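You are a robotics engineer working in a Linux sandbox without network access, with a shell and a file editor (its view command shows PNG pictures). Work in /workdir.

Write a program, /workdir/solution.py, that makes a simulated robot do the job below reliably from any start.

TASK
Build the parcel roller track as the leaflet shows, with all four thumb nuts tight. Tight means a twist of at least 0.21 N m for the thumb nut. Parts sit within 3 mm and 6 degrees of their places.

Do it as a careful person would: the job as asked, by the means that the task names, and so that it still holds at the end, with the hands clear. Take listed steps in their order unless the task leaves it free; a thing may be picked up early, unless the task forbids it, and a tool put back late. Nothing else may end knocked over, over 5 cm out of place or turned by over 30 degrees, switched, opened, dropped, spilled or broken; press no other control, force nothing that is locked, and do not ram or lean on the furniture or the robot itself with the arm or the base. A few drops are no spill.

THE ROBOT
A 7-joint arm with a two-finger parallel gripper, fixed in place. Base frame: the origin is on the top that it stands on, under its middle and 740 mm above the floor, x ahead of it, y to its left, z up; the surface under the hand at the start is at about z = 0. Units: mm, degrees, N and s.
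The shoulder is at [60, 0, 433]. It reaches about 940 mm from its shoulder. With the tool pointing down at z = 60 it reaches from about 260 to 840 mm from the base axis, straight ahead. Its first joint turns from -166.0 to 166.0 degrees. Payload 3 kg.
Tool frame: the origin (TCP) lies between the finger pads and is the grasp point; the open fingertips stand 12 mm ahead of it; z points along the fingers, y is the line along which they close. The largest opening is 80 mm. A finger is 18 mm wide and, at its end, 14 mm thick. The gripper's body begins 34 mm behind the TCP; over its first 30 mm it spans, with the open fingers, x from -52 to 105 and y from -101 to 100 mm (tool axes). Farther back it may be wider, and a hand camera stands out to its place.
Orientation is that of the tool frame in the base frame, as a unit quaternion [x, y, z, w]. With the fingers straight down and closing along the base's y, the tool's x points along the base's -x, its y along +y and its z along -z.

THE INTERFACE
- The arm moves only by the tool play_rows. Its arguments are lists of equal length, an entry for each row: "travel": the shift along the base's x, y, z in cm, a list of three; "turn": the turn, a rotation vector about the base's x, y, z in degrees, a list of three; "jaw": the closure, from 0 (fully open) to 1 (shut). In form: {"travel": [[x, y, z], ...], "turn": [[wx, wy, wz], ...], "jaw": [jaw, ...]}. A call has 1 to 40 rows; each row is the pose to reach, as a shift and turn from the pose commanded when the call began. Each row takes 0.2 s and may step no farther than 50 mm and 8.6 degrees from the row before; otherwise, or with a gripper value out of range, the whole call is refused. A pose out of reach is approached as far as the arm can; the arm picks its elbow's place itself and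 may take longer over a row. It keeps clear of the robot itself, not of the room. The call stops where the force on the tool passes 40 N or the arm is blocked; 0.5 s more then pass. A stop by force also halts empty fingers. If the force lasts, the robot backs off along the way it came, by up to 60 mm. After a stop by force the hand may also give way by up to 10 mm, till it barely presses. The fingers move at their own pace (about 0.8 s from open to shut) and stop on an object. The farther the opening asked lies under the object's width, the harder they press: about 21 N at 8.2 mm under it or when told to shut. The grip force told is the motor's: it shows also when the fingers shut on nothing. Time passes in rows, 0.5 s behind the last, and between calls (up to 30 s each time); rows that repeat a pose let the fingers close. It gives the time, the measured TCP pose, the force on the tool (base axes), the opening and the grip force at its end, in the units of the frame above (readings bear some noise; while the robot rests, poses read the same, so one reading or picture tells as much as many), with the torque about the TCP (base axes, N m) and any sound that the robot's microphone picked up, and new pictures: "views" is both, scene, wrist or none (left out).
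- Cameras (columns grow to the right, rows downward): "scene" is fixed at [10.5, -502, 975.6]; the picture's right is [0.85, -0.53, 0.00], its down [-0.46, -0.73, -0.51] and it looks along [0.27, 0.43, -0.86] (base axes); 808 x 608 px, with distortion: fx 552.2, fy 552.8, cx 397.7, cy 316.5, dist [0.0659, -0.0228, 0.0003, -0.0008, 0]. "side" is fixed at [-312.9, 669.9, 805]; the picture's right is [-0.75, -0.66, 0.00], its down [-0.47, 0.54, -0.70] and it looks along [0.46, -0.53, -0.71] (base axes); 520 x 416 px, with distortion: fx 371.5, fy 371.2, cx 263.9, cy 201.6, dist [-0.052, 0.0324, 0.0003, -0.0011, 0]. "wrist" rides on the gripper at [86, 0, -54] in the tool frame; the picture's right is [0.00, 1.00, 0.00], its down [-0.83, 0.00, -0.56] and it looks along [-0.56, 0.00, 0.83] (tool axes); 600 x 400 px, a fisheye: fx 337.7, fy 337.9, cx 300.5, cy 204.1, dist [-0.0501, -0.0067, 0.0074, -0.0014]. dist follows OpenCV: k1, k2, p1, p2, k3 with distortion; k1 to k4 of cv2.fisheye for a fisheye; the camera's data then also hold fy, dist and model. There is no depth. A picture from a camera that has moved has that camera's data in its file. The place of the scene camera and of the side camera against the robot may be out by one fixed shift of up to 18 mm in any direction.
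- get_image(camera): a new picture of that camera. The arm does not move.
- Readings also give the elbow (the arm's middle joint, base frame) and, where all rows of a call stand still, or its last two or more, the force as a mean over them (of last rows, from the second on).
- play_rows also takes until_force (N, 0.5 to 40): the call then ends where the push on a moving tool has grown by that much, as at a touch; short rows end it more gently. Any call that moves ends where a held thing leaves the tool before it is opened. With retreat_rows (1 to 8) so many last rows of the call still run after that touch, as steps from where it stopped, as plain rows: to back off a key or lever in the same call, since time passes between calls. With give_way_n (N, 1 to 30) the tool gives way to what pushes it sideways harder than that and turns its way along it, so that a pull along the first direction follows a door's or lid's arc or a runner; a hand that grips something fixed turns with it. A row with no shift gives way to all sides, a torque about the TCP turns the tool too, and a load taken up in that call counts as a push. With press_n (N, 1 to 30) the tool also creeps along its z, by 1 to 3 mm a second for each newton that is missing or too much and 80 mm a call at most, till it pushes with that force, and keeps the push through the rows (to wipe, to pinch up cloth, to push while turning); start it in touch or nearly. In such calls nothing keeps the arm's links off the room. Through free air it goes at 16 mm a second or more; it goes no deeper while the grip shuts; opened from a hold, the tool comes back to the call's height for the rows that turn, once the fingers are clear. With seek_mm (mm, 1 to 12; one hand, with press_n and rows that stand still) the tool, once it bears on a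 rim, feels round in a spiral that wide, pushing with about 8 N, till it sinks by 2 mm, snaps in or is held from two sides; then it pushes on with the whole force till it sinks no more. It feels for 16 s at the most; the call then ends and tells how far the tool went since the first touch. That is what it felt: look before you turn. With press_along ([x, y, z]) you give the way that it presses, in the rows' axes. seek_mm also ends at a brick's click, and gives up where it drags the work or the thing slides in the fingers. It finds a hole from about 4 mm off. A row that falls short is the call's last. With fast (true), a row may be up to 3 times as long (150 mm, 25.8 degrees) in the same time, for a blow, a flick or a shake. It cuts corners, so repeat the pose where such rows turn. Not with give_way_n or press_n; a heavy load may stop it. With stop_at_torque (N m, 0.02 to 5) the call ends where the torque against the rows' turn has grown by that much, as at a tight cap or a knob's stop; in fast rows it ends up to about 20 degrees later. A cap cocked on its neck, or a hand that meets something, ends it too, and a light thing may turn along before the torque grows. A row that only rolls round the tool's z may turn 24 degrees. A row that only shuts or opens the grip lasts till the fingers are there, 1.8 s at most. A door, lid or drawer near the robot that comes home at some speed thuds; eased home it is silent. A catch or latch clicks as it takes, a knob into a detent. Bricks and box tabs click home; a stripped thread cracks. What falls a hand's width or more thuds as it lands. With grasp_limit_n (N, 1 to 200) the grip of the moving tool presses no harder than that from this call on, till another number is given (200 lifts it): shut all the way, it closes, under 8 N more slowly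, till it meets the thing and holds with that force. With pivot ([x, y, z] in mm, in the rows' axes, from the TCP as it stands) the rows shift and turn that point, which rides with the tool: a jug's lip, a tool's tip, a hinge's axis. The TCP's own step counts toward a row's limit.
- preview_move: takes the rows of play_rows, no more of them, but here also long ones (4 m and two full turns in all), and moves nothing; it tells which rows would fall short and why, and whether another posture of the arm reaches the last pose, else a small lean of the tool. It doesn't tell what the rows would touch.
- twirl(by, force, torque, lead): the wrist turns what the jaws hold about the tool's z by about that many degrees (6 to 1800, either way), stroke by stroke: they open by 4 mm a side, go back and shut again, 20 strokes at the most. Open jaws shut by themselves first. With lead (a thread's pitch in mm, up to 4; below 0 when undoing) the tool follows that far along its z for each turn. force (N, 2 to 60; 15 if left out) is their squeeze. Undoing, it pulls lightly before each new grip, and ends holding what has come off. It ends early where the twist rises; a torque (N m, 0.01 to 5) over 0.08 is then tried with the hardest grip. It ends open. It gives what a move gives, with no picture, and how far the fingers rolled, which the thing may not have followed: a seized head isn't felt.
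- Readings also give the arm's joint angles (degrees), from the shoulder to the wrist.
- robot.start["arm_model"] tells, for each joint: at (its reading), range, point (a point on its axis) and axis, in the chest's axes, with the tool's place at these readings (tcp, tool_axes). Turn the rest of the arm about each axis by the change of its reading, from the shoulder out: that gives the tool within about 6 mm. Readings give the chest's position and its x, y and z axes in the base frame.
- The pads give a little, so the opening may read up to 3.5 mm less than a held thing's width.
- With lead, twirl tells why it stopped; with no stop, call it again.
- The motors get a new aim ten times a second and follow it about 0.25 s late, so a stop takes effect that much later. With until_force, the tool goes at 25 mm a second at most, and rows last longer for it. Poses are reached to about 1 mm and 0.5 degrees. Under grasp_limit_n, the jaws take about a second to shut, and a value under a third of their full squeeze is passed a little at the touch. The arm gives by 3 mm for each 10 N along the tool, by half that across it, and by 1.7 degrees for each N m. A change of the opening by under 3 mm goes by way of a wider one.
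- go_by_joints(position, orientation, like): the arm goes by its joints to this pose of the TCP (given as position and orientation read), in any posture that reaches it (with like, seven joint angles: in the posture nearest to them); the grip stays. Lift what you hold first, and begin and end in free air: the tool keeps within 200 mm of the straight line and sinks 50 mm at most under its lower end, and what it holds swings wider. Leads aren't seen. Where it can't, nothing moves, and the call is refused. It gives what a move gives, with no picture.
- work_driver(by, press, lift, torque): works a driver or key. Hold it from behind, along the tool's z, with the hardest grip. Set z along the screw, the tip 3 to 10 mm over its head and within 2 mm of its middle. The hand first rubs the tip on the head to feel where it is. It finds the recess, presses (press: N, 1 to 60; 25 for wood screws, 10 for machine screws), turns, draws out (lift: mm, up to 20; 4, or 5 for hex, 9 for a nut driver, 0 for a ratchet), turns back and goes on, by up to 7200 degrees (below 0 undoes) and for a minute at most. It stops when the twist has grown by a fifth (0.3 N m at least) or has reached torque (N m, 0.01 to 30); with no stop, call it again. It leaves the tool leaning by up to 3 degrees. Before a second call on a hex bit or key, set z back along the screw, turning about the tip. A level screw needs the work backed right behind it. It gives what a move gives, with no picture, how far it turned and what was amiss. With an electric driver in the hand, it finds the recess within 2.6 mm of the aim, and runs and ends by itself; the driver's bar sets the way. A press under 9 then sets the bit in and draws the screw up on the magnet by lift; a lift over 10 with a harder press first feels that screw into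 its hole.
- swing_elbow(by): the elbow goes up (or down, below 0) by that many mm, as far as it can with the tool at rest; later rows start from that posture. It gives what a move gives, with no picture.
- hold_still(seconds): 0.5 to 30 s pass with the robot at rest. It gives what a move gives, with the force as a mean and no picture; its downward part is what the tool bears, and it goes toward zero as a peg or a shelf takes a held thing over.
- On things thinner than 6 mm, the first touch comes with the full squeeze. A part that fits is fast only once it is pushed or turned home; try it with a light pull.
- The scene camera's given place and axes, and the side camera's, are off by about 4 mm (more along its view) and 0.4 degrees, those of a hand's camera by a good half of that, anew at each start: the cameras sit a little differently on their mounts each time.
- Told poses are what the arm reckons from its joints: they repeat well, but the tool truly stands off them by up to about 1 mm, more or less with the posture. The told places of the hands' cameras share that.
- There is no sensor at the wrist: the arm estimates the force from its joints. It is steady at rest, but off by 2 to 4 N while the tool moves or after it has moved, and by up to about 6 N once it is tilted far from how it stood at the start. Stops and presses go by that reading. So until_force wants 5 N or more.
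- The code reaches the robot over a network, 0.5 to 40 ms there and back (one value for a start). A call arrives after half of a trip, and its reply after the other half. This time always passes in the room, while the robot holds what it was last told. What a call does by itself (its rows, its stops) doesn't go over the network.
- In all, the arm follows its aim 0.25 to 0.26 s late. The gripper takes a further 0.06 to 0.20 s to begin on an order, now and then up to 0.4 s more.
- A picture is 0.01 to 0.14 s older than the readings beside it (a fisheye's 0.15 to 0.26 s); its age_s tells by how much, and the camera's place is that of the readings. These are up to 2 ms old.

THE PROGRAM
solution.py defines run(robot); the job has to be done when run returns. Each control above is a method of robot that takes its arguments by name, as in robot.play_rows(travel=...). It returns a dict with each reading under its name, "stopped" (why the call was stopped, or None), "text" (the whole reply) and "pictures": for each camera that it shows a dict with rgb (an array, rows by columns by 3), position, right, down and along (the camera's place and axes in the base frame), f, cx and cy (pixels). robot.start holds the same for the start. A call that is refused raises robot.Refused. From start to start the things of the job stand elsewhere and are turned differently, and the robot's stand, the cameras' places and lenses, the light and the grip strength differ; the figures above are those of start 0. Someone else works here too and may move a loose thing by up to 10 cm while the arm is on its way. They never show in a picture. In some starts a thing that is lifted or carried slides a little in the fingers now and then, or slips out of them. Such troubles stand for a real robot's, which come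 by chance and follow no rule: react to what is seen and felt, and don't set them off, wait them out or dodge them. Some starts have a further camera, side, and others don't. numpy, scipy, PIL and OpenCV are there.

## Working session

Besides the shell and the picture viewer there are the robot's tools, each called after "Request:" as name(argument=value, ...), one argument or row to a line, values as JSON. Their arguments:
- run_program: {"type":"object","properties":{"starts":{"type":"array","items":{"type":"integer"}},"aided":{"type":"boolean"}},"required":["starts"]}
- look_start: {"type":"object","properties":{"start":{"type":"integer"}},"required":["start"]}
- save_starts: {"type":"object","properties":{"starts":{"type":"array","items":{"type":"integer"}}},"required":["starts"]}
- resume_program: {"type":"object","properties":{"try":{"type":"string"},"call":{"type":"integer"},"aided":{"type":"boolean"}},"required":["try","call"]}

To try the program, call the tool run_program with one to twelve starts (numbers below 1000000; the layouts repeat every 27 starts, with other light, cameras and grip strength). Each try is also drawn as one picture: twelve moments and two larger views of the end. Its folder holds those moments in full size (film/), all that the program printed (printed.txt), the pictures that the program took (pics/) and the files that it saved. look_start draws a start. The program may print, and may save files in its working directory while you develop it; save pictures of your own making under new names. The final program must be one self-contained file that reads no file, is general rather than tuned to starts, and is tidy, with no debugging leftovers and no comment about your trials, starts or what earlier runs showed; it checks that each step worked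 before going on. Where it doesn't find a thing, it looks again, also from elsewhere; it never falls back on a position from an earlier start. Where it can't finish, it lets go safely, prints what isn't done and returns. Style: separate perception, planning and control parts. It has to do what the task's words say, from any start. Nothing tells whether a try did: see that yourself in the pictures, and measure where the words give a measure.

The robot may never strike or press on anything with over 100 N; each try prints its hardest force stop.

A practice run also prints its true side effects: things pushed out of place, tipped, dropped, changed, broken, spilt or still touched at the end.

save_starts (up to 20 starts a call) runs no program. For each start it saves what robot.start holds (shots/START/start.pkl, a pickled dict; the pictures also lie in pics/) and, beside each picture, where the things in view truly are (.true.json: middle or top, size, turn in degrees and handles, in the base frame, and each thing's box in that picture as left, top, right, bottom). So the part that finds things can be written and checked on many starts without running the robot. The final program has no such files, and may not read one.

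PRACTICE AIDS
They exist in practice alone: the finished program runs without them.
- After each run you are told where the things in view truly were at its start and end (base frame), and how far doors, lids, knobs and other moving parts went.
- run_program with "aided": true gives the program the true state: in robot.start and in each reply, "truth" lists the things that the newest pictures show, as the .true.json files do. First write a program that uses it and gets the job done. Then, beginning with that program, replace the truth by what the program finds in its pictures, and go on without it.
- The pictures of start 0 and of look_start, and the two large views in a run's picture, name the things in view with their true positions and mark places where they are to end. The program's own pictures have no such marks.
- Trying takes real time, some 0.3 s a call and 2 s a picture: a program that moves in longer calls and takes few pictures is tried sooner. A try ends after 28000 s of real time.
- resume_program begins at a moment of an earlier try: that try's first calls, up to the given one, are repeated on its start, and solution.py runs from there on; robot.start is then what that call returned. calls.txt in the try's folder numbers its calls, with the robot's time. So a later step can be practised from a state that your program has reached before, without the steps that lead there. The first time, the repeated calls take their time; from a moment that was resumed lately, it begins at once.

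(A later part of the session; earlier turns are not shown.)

View /workdir/v/a.png

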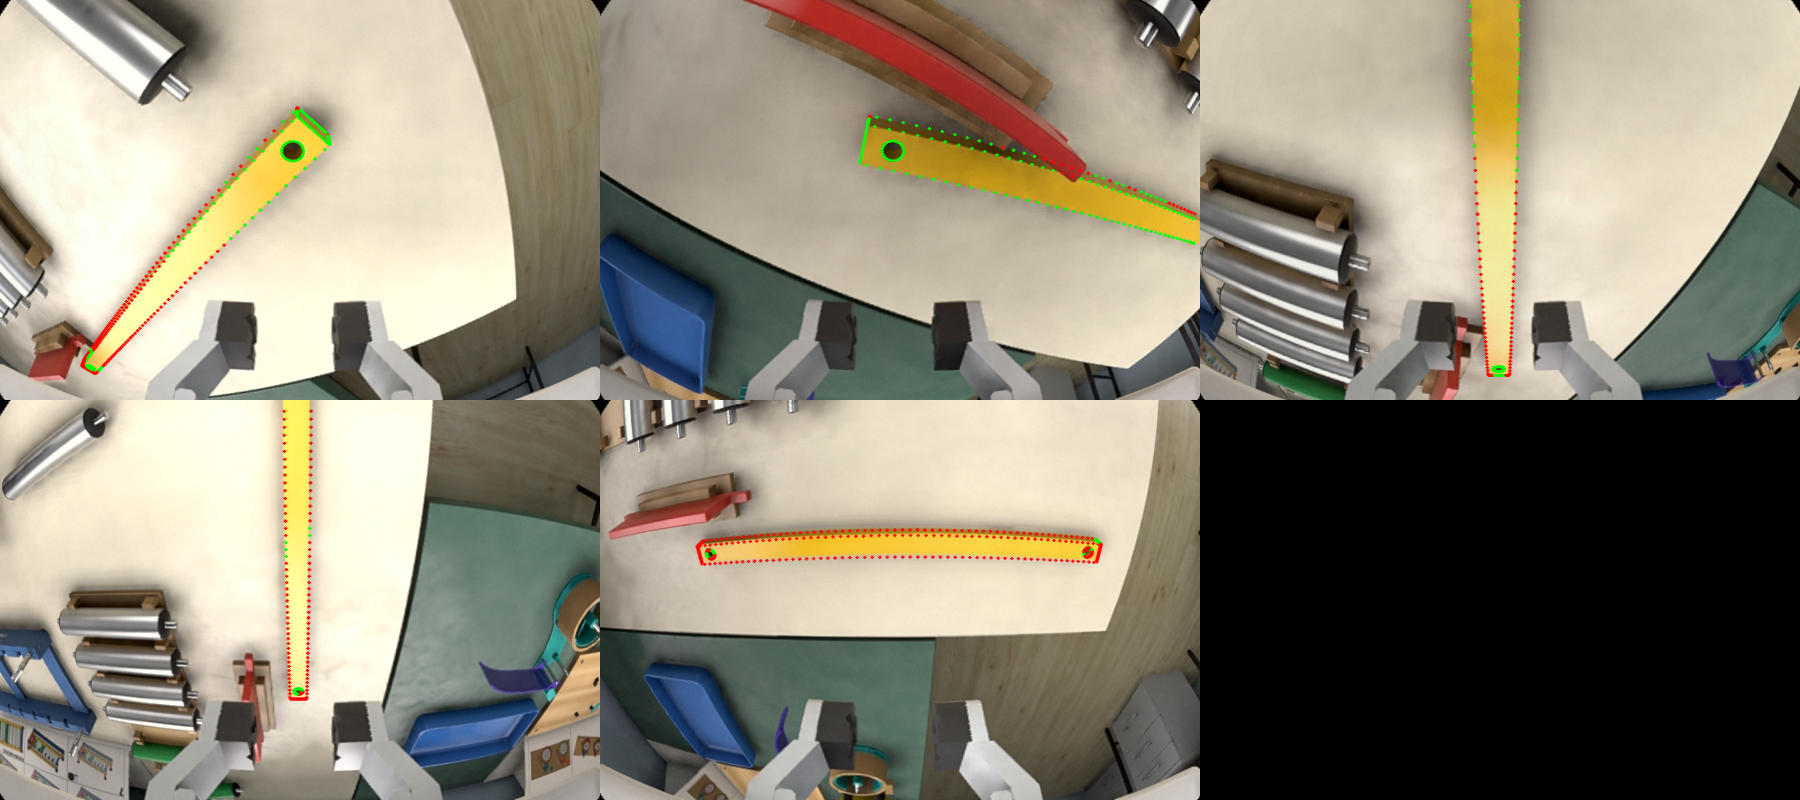

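```bash
cd /workdir/dev; wc -l src/*.py; cat src/00_head.py src/10_geometry.py src/20_models.py
```

```text
    20 src/00_head.py
   221 src/10_geometry.py
   225 src/20_models.py
    89 src/25_scene.py
   237 src/30_views.py
    67 src/35_charts.py
    74 src/40_room.py
   169 src/45_parts.py
   127 src/50_kinematics.py
   153 src/55_paths.py
    72 src/58_lookouts.py
   304 src/60_plans.py
   121 src/70_arm.py
   151 src/75_scout.py
   302 src/80_builder.py
  2332 total
"""Builds the parcel roller track: rollers, end stop, keeper bars, spacers, guide rails, nuts.

The file has five parts: geometry, the parts' models, perception, planning and control.
Lengths are in mm, angles in degrees, and poses are 4 x 4 matrices in the robot's base frame.
"""
import copy
import heapq
import itertools
from dataclasses import dataclass, field, replace

import cv2
import numpy as np
from scipy import ndimage, spatial
from scipy.spatial.transform import Rotation


class Trouble(Exception):
    """A step did not work out; the message says why."""


# ======================================================================================
# Geometry
# ======================================================================================

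def pose(at=(0, 0, 0), yaw=0.0, pitch=0.0, roll=0.0):
    matrix = np.eye(4)
    matrix[:3, :3] = Rotation.from_euler("ZYX", [yaw, pitch, roll], degrees=True).as_matrix()
    matrix[:3, 3] = at
    return matrix


DOWN = pose(pitch=180)


def twist(vectors):
    """The poses of shifts (first three numbers) and rotation vectors (last three)."""
    vectors = np.asarray(vectors, float)
    matrices = np.tile(np.eye(4), (*vectors.shape[:-1], 1, 1))
    matrices[..., :3, :3] = Rotation.from_rotvec(vectors[..., 3:], degrees=True).as_matrix()
    matrices[..., :3, 3] = vectors[..., :3]
    return matrices


def rotation_vector(matrix):
    return Rotation.from_matrix(matrix[:3, :3]).as_rotvec(degrees=True)


def inverse(matrix):
    return np.linalg.inv(matrix)


def apply(matrix, points):
    return np.asarray(points, float) @ matrix[:3, :3].T + matrix[:3, 3]


def shifted(matrix, by):
    moved = matrix.copy()
    moved[:3, 3] += by
    return moved


def raised(matrix, height):
    return shifted(matrix, (0, 0, height))


def heading(vector):
    return float(np.degrees(np.arctan2(vector[1], vector[0])))


def wrapped(angle, period=360.0):
    return (angle + period / 2) % period - period / 2


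def length(vectors):
    return np.linalg.norm(vectors, axis=-1)


def unit(vectors):
    return vectors / np.maximum(length(vectors), 1e-9)[..., None]


def apart(first, second):
    """The horizontal distance of two poses."""
    return float(length(first[:2, 3] - second[:2, 3]))


def are_close(first, second, shift, turn):
    return bool(length(first[:3, 3] - second[:3, 3]) < shift
                and length(rotation_vector(first @ inverse(second))) < turn)


def line_samples(start, end, step):
    """Points along a straight edge, and the edge's direction at each of them."""
    count = max(1, int(length(end - start) / step))
    share = (np.arange(count)[:, None] + 0.5) / count
    return start + share * (end - start), np.tile(unit(end - start), (count, 1))


def slab_span(start, direction, half):
    """The stretch of the rays start + t * direction that lies within +-half."""
    direction = np.where(np.abs(direction) < 1e-9, 1e-9, direction)
    first, second = (-half - start) / direction, (half - start) / direction
    return np.minimum(first, second), np.maximum(first, second)


class Solid:
    """A convex body; subclasses describe it in its own axes."""

    def __init__(self, frame, half):
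        self.frame, self.half = frame, np.asarray(half, float)
        self.to_local = inverse(frame)

    def moved(self, matrix):
        return type(self)(matrix @ self.frame, self.half)

    def grown(self, by):
        return type(self)(self.frame, self.half + by)

    def distance(self, points):
        excess = self.excess(apply(self.to_local, points))
        return length(np.maximum(excess, 0)) + np.minimum(excess.max(axis=-1), 0)

    def hides(self, eye, points):
        """Which of the points lie behind the body as seen from the eye."""
        start = apply(self.to_local, eye)
        direction = apply(self.to_local, points) - start
        enter, leave = self.span(start, direction)
        return np.minimum(leave, 1.0) - np.maximum(enter, 0.0) > 0.3 / length(direction)

    def edges(self, eye, step):
        """Points and directions on the edges that face the eye."""
        pieces = self.local_edges(apply(self.to_local, eye), step)
        if not pieces:
            return np.zeros((0, 3)), np.zeros((0, 3))
        points, directions = (np.vstack(column) for column in zip(*pieces))
        return apply(self.frame, points), directions @ self.frame[:3, :3].T


class Box(Solid):
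    @classmethod
    def spanning(cls, x, y, z):
        limits = np.array([x, y, z], float)
        return cls(pose(limits.mean(axis=1)), np.ptp(limits, axis=1) / 2)

    def excess(self, points):
        return np.abs(points) - self.half

    def span(self, start, direction):
        enter, leave = slab_span(start, direction, self.half)
        return enter.max(axis=-1), leave.min(axis=-1)

    def local_edges(self, eye, step):
        pieces = []
        for axis, signs in itertools.product(range(3), itertools.product((-1, 1), repeat=2)):
            across = [other for other in range(3) if other != axis]
            if (eye[across] * signs > self.half[across]).any():
                start, end = -self.half, self.half.copy()
                start[across] = end[across] = self.half[across] * signs
                pieces.append(line_samples(start, end, max(step, self.half[axis] / 30)))
        return pieces


class Rod(Solid):
    """A cylinder along its z; half holds the radius twice, then half the length."""

    @classmethod
    def upright(cls, radius, z, at=(0, 0)):
        return cls(pose((*at, np.mean(z))), (radius, radius, np.ptp(z) / 2))

    @classmethod
    def along_x(cls, radius, x):
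        return cls(pose((np.mean(x), 0, 0), pitch=90), (radius, radius, np.ptp(x) / 2))

    def excess(self, points):
        return np.stack([length(points[..., :2]) - self.half[0],
                         np.abs(points[..., 2]) - self.half[2]], axis=-1)

    def span(self, start, direction):
        square = np.maximum((direction[..., :2] ** 2).sum(axis=-1), 1e-9)
        middle = -(direction[..., :2] @ start[:2]) / square
        spread = middle ** 2 - (start[:2] @ start[:2] - self.half[0] ** 2) / square
        spread = np.sqrt(np.maximum(spread, 0))
        enter, leave = slab_span(start[2], direction[..., 2], self.half[2])
        return np.maximum(enter, middle - spread), np.minimum(leave, middle + spread)

    def rim(self, side, step):
        count = max(12, int(2 * np.pi * self.half[0] / step))
        angle = np.arange(count) * 2 * np.pi / count
        cos, sin = np.cos(angle), np.sin(angle)
        return (np.c_[cos, sin, np.full(count, side)] * self.half,
                np.c_[-sin, cos, np.zeros(count)])

    def shows_end(self, side, eye):
        """Whether an end faces the eye, at more than a grazing angle."""
        return eye[2] * side - self.half[2] > 0.12 * length(eye[:2])

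    def local_edges(self, eye, step):
        radius, pieces = self.half[0], []
        for side in (-1, 1):
            points, directions = self.rim(side, step)
            seen = self.shows_end(side, eye) | (points[:, :2] @ eye[:2] > radius ** 2)
            pieces.append((points[seen], directions[seen]))
            if length(eye[:2]) > 1.5 * radius:
                angle = np.arctan2(eye[1], eye[0]) + side * np.arccos(radius / length(eye[:2]))
                foot = np.array([np.cos(angle), np.sin(angle), -1]) * self.half
                pieces.append(line_samples(foot, foot * (1, 1, -1), max(step, self.half[2] / 10)))
        return pieces


class Bore(Rod):
    """A through hole: it shows its near rim and neither hides nor blocks anything."""

    def distance(self, points):
        return np.full(np.shape(points)[:-1], np.inf)

    def hides(self, eye, points):
        return np.zeros(len(points), bool)

    def local_edges(self, eye, step):
        return [self.rim(side, step) for side in (-1, 1) if self.shows_end(side, eye)]


def placed(solids, matrix):
    return [solid.moved(matrix) for solid in solids]


def hidden(solids, eye, points):
    mask = np.zeros(len(points), bool)
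    for solid in solids:
        mask |= solid.hides(eye, points)
    return mask


def gap(solids, centres, radii):
    """The least distance of spheres (last but one axis) from the solids."""
    least = np.full(np.shape(centres)[:-2], np.inf)
    for solid in solids:
        least = np.minimum(least, (solid.distance(centres) - radii).min(axis=-1))
    return least


# ======================================================================================
# The parts in their own axes: x runs along a part, and the fingers close along its y
# ======================================================================================

def ramp(value, low, high):
    return np.clip((value - low) / (high - low), 0, 1)


def excess_of(colours, weights):
    """A colour difference, relative to the colour's brightness."""
    return colours @ np.array(weights, np.float32) / (colours.max(axis=-1) + 12)


def blue(colours):
    return ramp(excess_of(colours, (-1, 0, 1)), 0.2, 0.36)


def green(colours):
    return ramp(np.minimum(excess_of(colours, (-1, 1, 0)), excess_of(colours, (0, 1, -1))),
                0.10, 0.25)


def red(colours):
    return ramp(excess_of(colours, (1, -1, 0)), 0.36, 0.48)


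def yellow(colours):
    return ramp(excess_of(colours, (0, 1, -1)), 0.32, 0.48)


def grey(colours):
    """Bare metal and white plastic are cooler in colour than the table and the wooden racks."""
    return ramp(excess_of(colours, (-1, 0, 1)), -0.24, 0.02) * (1 - blue(colours)) * (1 - green(colours))


def lightness(colours):
    """How much lighter each pixel is than its surroundings."""
    levels = np.log(colours.max(axis=-1) + 8)
    return 2.5 * (levels - cv2.blur(levels, (31, 31)))


def whiteness(colours):
    return lightness(colours) - ramp(excess_of(colours, (1, 0, -1)), 0.28, 0.42)


def darkness(colours):
    return -lightness(colours)


@dataclass(eq=False)
class Model:
    """A part's solids and the colour to look for; lines are edges that no solid accounts for."""
    name: str
    solids: list
    tint: object = None
    step: float = 3.0
    lines: list = field(default_factory=list)

    def edges(self, eye):
        pieces = [solid.edges(eye, self.step) for solid in self.solids]
        pieces += [line_samples(*np.array(line, float), self.step) for line in self.lines]
        points, directions = (np.vstack(column) for column in zip(*pieces))
        seen = ~hidden([solid.grown(-0.05) for solid in self.solids], eye, points)
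        return points[seen], directions[seen]


@dataclass(eq=False)
class Stance:
    """A way for a part to lie.

    It has the range of the middle's height, half the size from above, the turn from the part's
    upright pose, and how far it may roll and pitch from that.
    """
    heights: tuple
    outline: tuple
    turn: np.ndarray = field(default_factory=pose)
    sway: tuple = (0, 0)

    @property
    def is_round(self):
        return self.outline[0] == self.outline[1]


@dataclass(eq=False)
class Kind(Model):
    """A kind of loose part, how it is told from its surroundings and how it may be gripped.

    half is half its size, and sure is the edge support that leaves no doubt of a find. The grip
    lies one of the rises above its middle and one of the slides along it, and leans by a pitch.
    Each of the twins is a pose in which it looks the same, and each of the skews is a move that
    the closing fingers can give it. Let go at a slant of up to righting, it falls upright.
    """
    look: object = None
    sure: float = 0.0
    half: tuple = ()
    stances: tuple = ()
    rises: tuple = ()
    slides: tuple = (0,)
    pitches: tuple = (0, 12, -12, 24, -24, 31, 38, 45)
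    twins: tuple = (pose(), pose(yaw=180))
    skews: tuple = ()
    righting: float = 0.0

    @property
    def width(self):
        return 2 * self.half[1]

    @property
    def is_ring(self):
        return self.half[0] == self.half[1]

    @property
    def is_bar(self):
        return self.half[0] > 100

    @property
    def is_roller(self):
        return self.half[1] == self.half[2]

    @property
    def skin(self):
        """Points at which the part shows its own colour from any side."""
        if self.is_ring:
            return Rod(pose(), np.multiply(self.half, (0.75, 0.75, 1))).rim(1, 9)[0]
        return np.outer(np.linspace(-0.75, 0.75, 12), (self.half[0], 0, 0))

    @property
    def ends(self):
        return np.outer((-1, 1), (0 if self.is_ring else self.half[0] - 13, 0, 0))


def roller(name, tint):
    solids = [Rod.along_x(15, (-63, 63)), Rod.along_x(14.6, (-64.5, 64.5)),
              Rod.along_x(3.8, (66, 77.6)), Rod.along_x(3.8, (-77.6, -66))]
    stances = [Stance(heights, (64, 15), sway=(0, pitch))
               for heights, pitch in (((15, 27), 4), ((22, 42), 16), ((42, 68), 16))]
    return Kind(name, solids, tint, 2.0, look=tint or grey, sure=0.37, half=(78, 15, 15),
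                stances=stances, rises=(4, 7.5), slides=(0, 22, -22, 43, -43),
                righting=9,
                twins=[pose(yaw=yaw, roll=roll) for yaw in (0, 180) for roll in range(-36, 37, 6)],
                skews=[pose((0, -1.5, 0)), pose((0, 1.5, 0))]
                + [pose(yaw=yaw) for yaw in (-15, 15, -28, 28, -40, 40, -49, 49)])


def bar(name, thickness, tint):
    z = (-thickness / 2, thickness / 2)
    solids = [Box.spanning((-185, 185), (-9.5, 9.5), z), Bore.upright(4.7, z, (172, 0)),
              Bore.upright(4.7, z, (-172, 0))]
    stances = [Stance((z[1], z[1] + 20), (185, 9.5), sway=(0, 2)),
               Stance((9, 27), (185, 8), pose(roll=90), (35, 2)),
               Stance((22, 62), (185, 9.5), sway=(0, 8))]
    return Kind(name, solids, tint, 1.2, look=tint or grey, sure=0.47, half=(185, 9.5, z[1]),
                stances=stances, rises=(4, 6.5), slides=(0, 22, -22, 45, -45, 65, -65), pitches=(0, 12, -12),
                skews=[pose(roll=roll) for roll in (-5, 5, -10, 10)], righting=45)


def ring(name, solids, bore, **traits):
    """A part that goes over a stud; the first of its solids is the widest and the uppermost."""
    radius, top = solids[0].half[0], solids[0].frame[2, 3] + solids[0].half[2]
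    stances = [Stance((top, top + 9), (radius, radius)),
               Stance((top, top + 9), (radius, radius), sway=(30, 30)),
               Stance((radius - 1, radius + 9), (top, radius), pose(pitch=90), (0, 8)),
               Stance((20, 62), (radius, radius), sway=(20, 20)),
               Stance((20, 62), (top, radius), pose(pitch=90), (0, 8))]
    return Kind(name, solids + [Bore.upright(bore, (-top, top))], None, 1.5,
                half=(radius, radius, top), stances=stances, pitches=(0, 15, -15, 28, 38, 47, -38, -47),
                twins=[pose(yaw=yaw) for yaw in range(0, 360, 20)], righting=27, **traits)


STEEL_ROLLER = roller("steel roller", None)
BRAKE_ROLLER = roller("brake roller", green)
END_STOP = Kind("end stop", [Box.spanning((-62, 62), (-4, 4), (-25, 25)),
                             Box.spanning((62, 78), (-4, 4), (-25, -16)),
                             Box.spanning((-78, -62), (-4, 4), (-25, -16))],
                red, 2.5, look=red, sure=0.3, half=(78, 4, 25), stances=[Stance((25, 38), (64, 9))],
                rises=(19,), slides=(0, 20, -20, 40, -40),
                skews=[pose(roll=roll) for roll in (-6, 6, -12, 12, -18, 18)])
KEEPER_BAR = bar("keeper bar", 4, None)
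GUIDE_RAIL = bar("guide rail", 12, yellow)
SPACER = ring("spacer", [Rod.upright(9, (-10, 10))], 4.4,
              look=whiteness, sure=0.43, rises=(11,))
THUMB_NUT = ring("thumb nut", [Rod.upright(13.8, (-3.5, 7.5)), Rod.upright(8, (-7.5, -3.5))], 4.1,
                 look=darkness, sure=0.52, rises=(10.5,))
KINDS = [GUIDE_RAIL, KEEPER_BAR, BRAKE_ROLLER, STEEL_ROLLER, END_STOP, THUMB_NUT, SPACER]

RAIL_TOP, STUD_TOP = 40.0, 90.0
STUDS = list(itertools.product((-172, 172), (-78, 78)))
NOTCHES = [-140 + 42 * index for index in range(7)] + [147]


def frame_model():
    """The frame: x points to its red end."""
    solids = [Box.spanning((-185, 185), y, (4, RAIL_TOP)) for y in ((-88, -68), (68, 88))]
    solids += [Box.spanning((x - 15, x + 15), (-68, 68), (4, 11.5)) for x in (-165, 0, 165)]
    solids += [Rod.upright(3.95, (RAIL_TOP, STUD_TOP), stud) for stud in STUDS]
    lines = [((x + lip, 68.5 * side, RAIL_TOP), (x + lip, 79 * side, RAIL_TOP))
             for x, lip, side in itertools.product(NOTCHES, (-6.4, 6.4), (-1, 1))]
    return Model("frame", solids, None, 3.0, lines)


FRAME = frame_model()


def finger_solids(opening):
    """The fingers in the tool's axes, a little oversize."""
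    solids = []
    for side in (-1, 1):
        inner = side * opening / 2
        solids.append(Box.spanning((-10, 10), sorted((inner - side * 0.5, inner + side * 15)), (-9, 12)))
        solids.append(Box.spanning((-12, 12), sorted((inner + side * 2, inner + side * 30)), (-45, -7)))
    return solids


def finger_lines(side):
    """The edges of one open finger that the hand camera sees."""
    lines = [((9, 49.3, -5), (9, 49.3, 8)), ((9, 54.26, -5), (9, 54.26, 8)),
             ((9, 41, 9.09), (9, 52.5, 9.09)), ((7, 48.04, -6), (-7, 48.04, -6)),
             ((-8.28, 41, -6), (-8.28, 47.5, -6))]
    return list(np.array(lines) * (1, side, 1))


OPEN_FINGERS = Model("fingers", [], None, 0.5, finger_lines(-1) + finger_lines(1))
FINGER_WHITE = [(9, y, z) for y in (-51.8, 51.8) for z in range(-4, 8, 2)]
```

```bash
cd /workdir/dev; cat src/25_scene.py src/30_views.py src/35_charts.py; cat t54.py
```

```text
def outline(*corners):
    return list(zip(corners, corners[1:] + corners[:1]))


TABLE_HALF = (399, 599)
TABLE = Model("table", [], None, 12.0, outline(*[
    (x * TABLE_HALF[0], y * TABLE_HALF[1], 0) for x, y in ((-1, -1), (1, -1), (1, 1), (-1, 1))]))
LEAFLET = Model("leaflet", [], None, 8.0,
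                outline((0, -210, 0), (148.5, -210, 257.2), (148.5, 210, 257.2), (0, 210, 0)))

# In the table's axes, x towards the wall: wall, window sill and what the next tables carry.
FURNITURE = [Box.spanning((400, 900), (-2000, 2000), (-500, 2000)),
             Box.spanning((338, 400), (-2000, 2000), (296, 350)),
             Box.spanning((-400, 400), (680, 2000), (0, 100)),
             Box.spanning((-400, 400), (-2000, -680), (0, 100))]
LEAFLET_BOARD = Box(pose((77.7, 0, 126.6), pitch=30), (4, 212, 151))
GROUND = Box.spanning((-2000, 2000), (-2000, 2000), (-500, 0))
FRAME_BLOCK = Box.spanning((-187, 187), (-93, 93), (0, STUD_TOP))
RED_CROSSBAR = Box.spanning((130, 200), (-68, 68), (0, 75))


@dataclass(eq=False)
class Part:
    """A part at a pose; stance and support tell how it was last seen."""
    model: Kind
    where: np.ndarray
    stance: Stance = None
    support: float = 0.0

    @property
    def solids(self):
        return placed(self.model.solids, self.where)

    def offset_from(self, where):
        """How far its ends are from where they would be at another pose."""
        return float(length(apply(self.where, self.model.ends) - apply(where, self.model.ends)).max())


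def solids_of(parts):
    return [solid for part in parts for solid in part.solids]


@dataclass
class Room:
    table: np.ndarray
    leaflet: np.ndarray

    @property
    def furniture(self):
        solids = placed(FURNITURE, self.table) + [LEAFLET_BOARD.moved(self.leaflet)]
        return [solid.grown(2) for solid in solids]

    @property
    def cover(self):
        """What hides the table from the camera."""
        return OWN_BASE + self.furniture[1:2] + self.furniture[-1:]


@dataclass
class Scene:
    """What is known of the workplace.

    The built parts are kept in the frame's axes, and racks holds the points that are not bare
    table. felt holds spots where a finger met something, failed the tool poses that went wrong.
    """
    room: Room
    frame: np.ndarray
    racks: spatial.cKDTree
    loose: list = field(default_factory=list)
    built: list = field(default_factory=list)
    felt: list = field(default_factory=list)
    failed: list = field(default_factory=list)

    def work(self):
        """The solids of the frame and of all that has been built on it."""
        return placed(FRAME.solids + solids_of(self.built), self.frame)

    def things(self, without=None):
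        return self.work() + solids_of(part for part in self.loose if part is not without)

    def obstacles(self, without=None):
        return [GROUND] + self.room.furniture + self.felt + self.things(without)

    def airspace(self, floor=58):
        """The generous bounds that the arm stays outside of; floor is the height of the clutter."""
        tall = [part.solids[0] for part in self.loose if part.where[2, 3] + part.model.half[2] > floor + 20]
        return [GROUND.grown(floor), FRAME_BLOCK.moved(self.frame)] + self.room.furniture + tall


# ======================================================================================
# Perception: pictures, and fitting a model's edges to them
# ======================================================================================

CAMERA_MOUNT = pose((85.7, 0, -55.5), pitch=-34.24) @ pose(yaw=90)
SMALL_STEPS = twist(0.05 * np.eye(6))


def edge_field(colours):
    """Each pixel's edge strength (0 to 1), as a vector at twice the angle of its gradient."""
    levels = cv2.GaussianBlur(np.log(colours + 12), (0, 0), 0.8)
    across, down = (cv2.Sobel(levels, cv2.CV_32F, *order, scale=1 / 8) for order in ((1, 0), (0, 1)))
    vectors = np.stack([(across ** 2 - down ** 2).sum(axis=-1), 2 * (across * down).sum(axis=-1)], -1)
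    return vectors / ((across ** 2 + down ** 2).sum(axis=-1, keepdims=True) + 0.003)


class View:
    """One picture of the hand camera, with the pose of the tool that took it."""

    def __init__(self, picture, tool, opening):
        self.tool, self.mount = tool, CAMERA_MOUNT
        self.focal = np.array([picture["f"], picture.get("fy", picture["f"])])
        self.centre = np.array([picture["cx"], picture["cy"]])
        self.distortion = np.array(picture["dist"][:4])
        self.image = np.asarray(picture["rgb"], np.float32)[..., :3]
        self.size = np.array(self.image.shape[1::-1])
        self.cover = placed(finger_solids(opening), tool)
        self.fields = {}

    @property
    def eye(self):
        return apply(self.tool, self.mount[:3, 3])

    def from_pose(self, tool):
        """The same camera at another pose of the tool, to tell what it would show there."""
        other = copy.copy(self)
        other.tool, other.cover = tool, placed(finger_solids(80), tool)
        return other

    def behind(self, solids):
        """The same picture, with what the solids hide left out."""
        other = copy.copy(self)
        other.cover = self.cover + solids
        return other

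    def sharpness(self, points):
        """A measure of how near and how steeply the camera looks down on the points."""
        rays = points - self.eye
        return 100 * np.abs(rays[..., 2]) / length(rays) ** 2

    def project(self, points):
        camera = self.tool @ self.mount
        local = (np.asarray(points) - camera[:3, 3]) @ camera[:3, :3]
        off_axis = np.maximum(length(local[..., :2]), 1e-9)
        angle = np.minimum(np.arctan2(off_axis, local[..., 2]), 1.4)
        bent = angle * np.polyval([*self.distortion[::-1], 1.0], angle ** 2)
        return local[..., :2] * (bent / off_axis)[..., None] * self.focal + self.centre

    def shows(self, points, cover=(), border=4):
        """Which points are inside the picture and not hidden by the fingers or by cover."""
        pixels = self.project(points)
        inside = ((pixels > border) & (pixels < self.size - 1 - border)).all(axis=-1)
        inside &= (length(pixels - self.centre) < 335) & (pixels[..., 1] < self.size[1] - 25)
        inside[inside] = ~hidden([*self.cover, *cover], self.eye, points[inside])
        return inside

    def colours(self, pixels):
        grid = np.asarray(pixels, np.float32).reshape(len(pixels), -1, 2)
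        found = cv2.remap(self.image, grid, None, cv2.INTER_LINEAR,
                          borderMode=cv2.BORDER_REPLICATE)
        return found.reshape(*np.shape(pixels)[:-1], 3)

    def layer(self, measure):
        if measure not in self.fields:
            self.fields[measure] = measure(self.image)
        return self.fields[measure]

    def edges(self, blur, tint=None):
        """The picture's edge field; with a tint, the edges of other colours count for less."""
        near = 1.0 if tint is None else cv2.dilate(self.layer(tint), np.ones((5, 5)))[..., None]
        return cv2.GaussianBlur(self.layer(edge_field) * (0.15 + 0.85 * near), (0, 0), blur)


class Trace:
    """Sample points on a model's visible edges in one view, and the contrast across them."""

    STEP = 0.5

    def __init__(self, view, model, where, reach, cover=()):
        self.view, self.reach = view, reach
        eye = apply(inverse(where), view.eye)
        points, directions = model.edges(eye)
        seen = view.shows(apply(where, points), cover)
        self.points, self.directions = points[seen], directions[seen]
        self.pixels = view.project(apply(where, self.points))
        ahead = view.project(apply(where, self.points + 0.1 * self.directions))
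        self.tangents = unit(ahead - self.pixels)
        self.normals = self.tangents[:, ::-1] * (-1, 1)
        self.offsets = np.arange(-reach, reach + 0.01, self.STEP)
        self.contrast, self.strength = self.measure(model.tint)

    def measure(self, tint):
        if not len(self.points):
            return np.zeros((2, 0, len(self.offsets)))
        across = np.arange(-self.reach - 2, self.reach + 2.01, self.STEP)
        line = self.pixels[:, None] + across[:, None] * self.normals[:, None]
        colours = np.mean([self.view.colours(line + slide * self.tangents[:, None])
                           for slide in (-1.2, 0, 1.2)], axis=0)
        contrast = length(colours[:, 6:-2] - colours[:, 2:-6])
        relative = contrast / (length(colours[:, 4:-4]) + 40)
        strength = relative / (relative + 0.12)
        if tint is not None:
            share = tint(colours)
            strength *= 0.15 + 0.85 * np.maximum(share[:, 8:], share[:, :-8])
        return contrast, strength

    def slopes(self, where):
        """How far the points move across their edges for each mm and degree of the pose."""
        moved = self.view.project([apply(where @ step, self.points) for step in SMALL_STEPS])
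        return ((moved - self.pixels) * self.normals).sum(axis=-1).T / 0.05

    def nearest_edges(self):
        """For each point, the offset of the most likely edge in the picture, and its weight."""
        left, middle, right = self.contrast[:, :-2], self.contrast[:, 1:-1], self.contrast[:, 2:]
        merit = np.where((middle >= left) & (middle > right), self.strength[:, 1:-1], 0)
        nearness = np.exp(-(self.offsets[1:-1] / self.reach) ** 2)
        pick = np.arange(len(merit)), (merit * nearness).argmax(axis=1)
        curve = np.minimum(left[pick] - 2 * middle[pick] + right[pick], -1e-6)
        fine = np.clip(0.5 * (left[pick] - right[pick]) / curve, -0.5, 0.5)
        return self.offsets[1:-1][pick[1]] + fine * self.STEP, merit[pick]


@dataclass
class Fit:
    where: np.ndarray
    support: float
    spread: np.ndarray


def robust_step(rows, offsets, weights, prior, drift, scale):
    """A least-squares step that discounts stray edges and is held back by a prior."""
    stiffness = np.diag(1 / np.maximum(prior, 1e-4) ** 2)
    step = np.zeros(len(prior))
    for width in np.array([3, 2, 1.4, 1, 1]) * scale:
        trust = weights / (1 + ((offsets - rows @ step) / width) ** 2) ** 2
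        normal = rows.T @ (rows * trust[:, None]) + stiffness
        step = np.linalg.solve(normal, rows.T @ (trust * offsets) - stiffness @ drift)
    return step, np.sqrt(np.diag(np.linalg.inv(normal)))


def visible_traces(model, where, views, reach, cover):
    traces = [Trace(view, model, where, reach, cover) for view in views]
    return [trace for trace in traces if len(trace.points)]


def edge_support(model, where, views, cover=()):
    """The mean strength of the edges that lie where the model has them."""
    found = [trace.nearest_edges() for trace in visible_traces(model, where, views, 2, cover)]
    if not found:
        return 0.0
    offsets, weights = (np.concatenate(column) for column in zip(*found))
    return float(np.mean(weights * np.exp(-(offsets / 1.3) ** 2)))


def alignment(view, points, directions, poses, blur, tint=None):
    """For each of many poses, how well some points on a model's edges lie on the picture's."""
    def pixels_of(spots, frames):
        return view.project(spots @ frames[..., :3, :3].swapaxes(-1, -2) + frames[..., None, :3, 3])

    pixels = pixels_of(points, poses)
    tangents = unit(pixels_of(points + directions, poses) - pixels)
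    found = cv2.remap(view.edges(blur, tint), np.float32(pixels), None, cv2.INTER_LINEAR)
    return (found[..., 0] * (tangents[..., 1] ** 2 - tangents[..., 0] ** 2)
            - found[..., 1] * 2 * tangents[..., 0] * tangents[..., 1]).sum(axis=1)


def scan(model, where, views, extent, cover=()):
    """The best pose on a grid of shifts and turns; extent gives the range of each of the six."""
    traces = visible_traces(model, where, views, 1, cover)
    if not traces:
        return where
    rows = np.vstack([trace.slopes(where) for trace in traces])
    pixel_range = np.percentile(np.abs(rows), 97, axis=0) * extent
    for stride in (2, 3, 4, 6, 9, 14, 20):
        counts = np.ceil(pixel_range / stride).astype(int)
        if np.prod(2 * counts + 1) < 1500:
            break
    poses = where @ twist(np.array(list(itertools.product(
        *[np.linspace(-size, size, 2 * count + 1) for size, count in zip(extent, counts)]))))
    merit = 0.0
    for trace in traces:
        some = slice(None, None, 1 + len(rows) // 300)
        merit += alignment(trace.view, trace.points[some], trace.directions[some], poses,
                           stride / 2, model.tint)
    return poses[merit.argmax()]


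def fit(model, where, views, prior, cover=(), reaches=(6, 4, 3, 2, 2)):
    """Moves the model onto the pictures' edges; prior tells how unsure each of the six is."""
    prior, drift = np.array(prior, float), np.zeros(6)
    spread = prior
    for reach in reaches:
        traces = visible_traces(model, where, views, reach, cover)
        if not traces:
            return Fit(where, 0.0, prior)
        rows = np.vstack([trace.slopes(where) for trace in traces])
        offsets, weights = (np.concatenate(column)
                            for column in zip(*[trace.nearest_edges() for trace in traces]))
        step, spread = robust_step(rows, offsets, weights, prior, drift, reach / 2.5)
        where, drift = where @ twist(step), drift + step
    return Fit(where, edge_support(model, where, views, cover), spread)


class Calibration:
    """The camera's true mount and its white balance, from the open fingers in its pictures."""

    def __init__(self, views):
        own = [view.from_pose(np.eye(4)) for view in views]
        for view in own:
            view.cover = []
        starts = [pose(CAMERA_MOUNT[:3, 2] * depth) for depth in range(-18, 19, 6)]
        rough = [scan(OPEN_FINGERS, start, own, (7, 8, 6, 0, 0, 0)) for start in starts]
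        found = max((fit(OPEN_FINGERS, where, own, (3, 3, 3, 0.25, 0.25, 0.25)) for where in rough),
                    key=lambda found: found.support)
        if found.support < 0.5:
            raise Trouble("the hand camera does not show the fingers")
        self.mount = inverse(found.where) @ CAMERA_MOUNT
        whites = np.vstack([view.colours(view.project(apply(found.where, FINGER_WHITE)))[:, None]
                            for view in own])[:, 0]
        whites = whites[whites.max(axis=1) <= np.median(whites.max(axis=1))]
        self.gain = np.float32(np.median(whites.mean(axis=1, keepdims=True) / whites, axis=0))

    def correct(self, view):
        view.mount, view.image, view.fields = self.mount, view.image * self.gain, {}
        return view


# ======================================================================================
# Perception: charts of the table, and matching outlines on them
# ======================================================================================

class Chart:
    """A grid of cells on a level plane; its columns run along the origin's x, its rows along y."""

    def __init__(self, origin, half, cell):
        self.origin, self.cell = origin, cell
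        x, y = np.meshgrid(*[np.arange(-size, size + 0.01, cell) for size in half])
        self.points = apply(origin, np.stack([x, y, np.zeros_like(x)], axis=-1))

    def mosaic(self, views, measure, cover=()):
        """The mean of measure(colours) over the views, the near and steep ones counting most.

        It also tells which cells any view shows.
        """
        size = self.points.shape[1::-1]
        total, weights = 0.0, np.zeros(size[::-1], np.float32)
        for view in views:
            coarse = self.points[1::3, 1::3]
            weight = view.shows(coarse, cover) * view.sharpness(coarse) ** 8
            weight = cv2.resize(weight.astype(np.float32), size, interpolation=cv2.INTER_NEAREST)
            weight = cv2.erode(weight, np.ones((3, 3), np.uint8))
            if weight.any():
                values = measure(view.colours(view.project(self.points)))
                total = total + np.atleast_3d(values) * weight[..., None]
                weights += weight
        return total / np.maximum(weights, 1e-20)[..., None], weights > 0

    def matches(self, layers, template, reach, yaws, count=1, spacing=0.0, combine=sum):
        """The best (score, pose) pairs of a template(x, y, yaw), whose kernels take the layers in turn."""
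        cells = int(reach / self.cell) + 1
        x, y = np.meshgrid(*[np.arange(-cells, cells + 1) * self.cell] * 2)
        best, best_yaw = np.full(layers.shape[:2], -np.inf), np.zeros(layers.shape[:2])
        planes = cv2.split(np.float32(layers))
        for yaw in yaws:
            cos, sin = np.cos(np.radians(yaw)), np.sin(np.radians(yaw))
            kernels = template(cos * x + sin * y, cos * y - sin * x, yaw)
            score = combine([cv2.filter2D(plane, -1, np.float32(kernel), borderType=cv2.BORDER_REPLICATE)
                             for plane, kernel in zip(itertools.cycle(planes), kernels)])
            best_yaw[score > best] = yaw
            best = np.maximum(best, score)
        peaks = np.argwhere(best == ndimage.maximum_filter(best, 1 + 2 * int(1 + spacing / self.cell)))
        peaks = sorted(map(tuple, peaks), key=lambda peak: -best[peak])[:count]
        return [(float(best[peak]), pose(self.points[peak], heading(self.origin[:3, 0]) + best_yaw[peak]))
                for peak in peaks]


def mean_over(region):
    return region / max(region.sum(), 1e-9)


def oblong(x, y, half_length, half_width):
    return (np.abs(x) <= half_length) & (np.abs(y) <= half_width)


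def outline_template(half_length, half_width, blur):
    """A rectangle's four sides, to be matched on an edge field."""
    def template(x, y, yaw):
        ends = np.exp(-((np.abs(x) - half_length) / blur) ** 2) * (np.abs(y) < half_width)
        sides = np.exp(-((np.abs(y) - half_width) / blur) ** 2) * (np.abs(x) < half_length)
        kernel = (ends - sides) / (ends + sides).sum()
        return kernel * np.cos(np.radians(2 * yaw)), kernel * np.sin(np.radians(2 * yaw))
    return template


from rec import *
r=Rec('038_start26')
ims=[]
for n,a,res in r.calls('examine',73,77):
    if a[3]: 
        print(n,[v.number for v in a[1]],[round(edge_support(res.model,res.where,[v],a[2]),2) for v in a[1]]); ims=[overlay(v,[(res.model,res.where)],1) for v in a[1]]
for n,a,res in r.calls('find_parts',110,120):
    kind,count,area,half,views,cover,known=a; T=pose((138,539,6),0)
    ims+=[overlay(v,[(kind,T)],1) for v in views]
    for st in kind.stances[:1]:
        for w in guesses(kind,st,area,half,views,cover)[:4]:
            p=best_reading(kind,st,w,views,cover,10); print(descr(w),descr(p.where),p.support,overlaps(p,known))
save('a',grid(ims,3))
```

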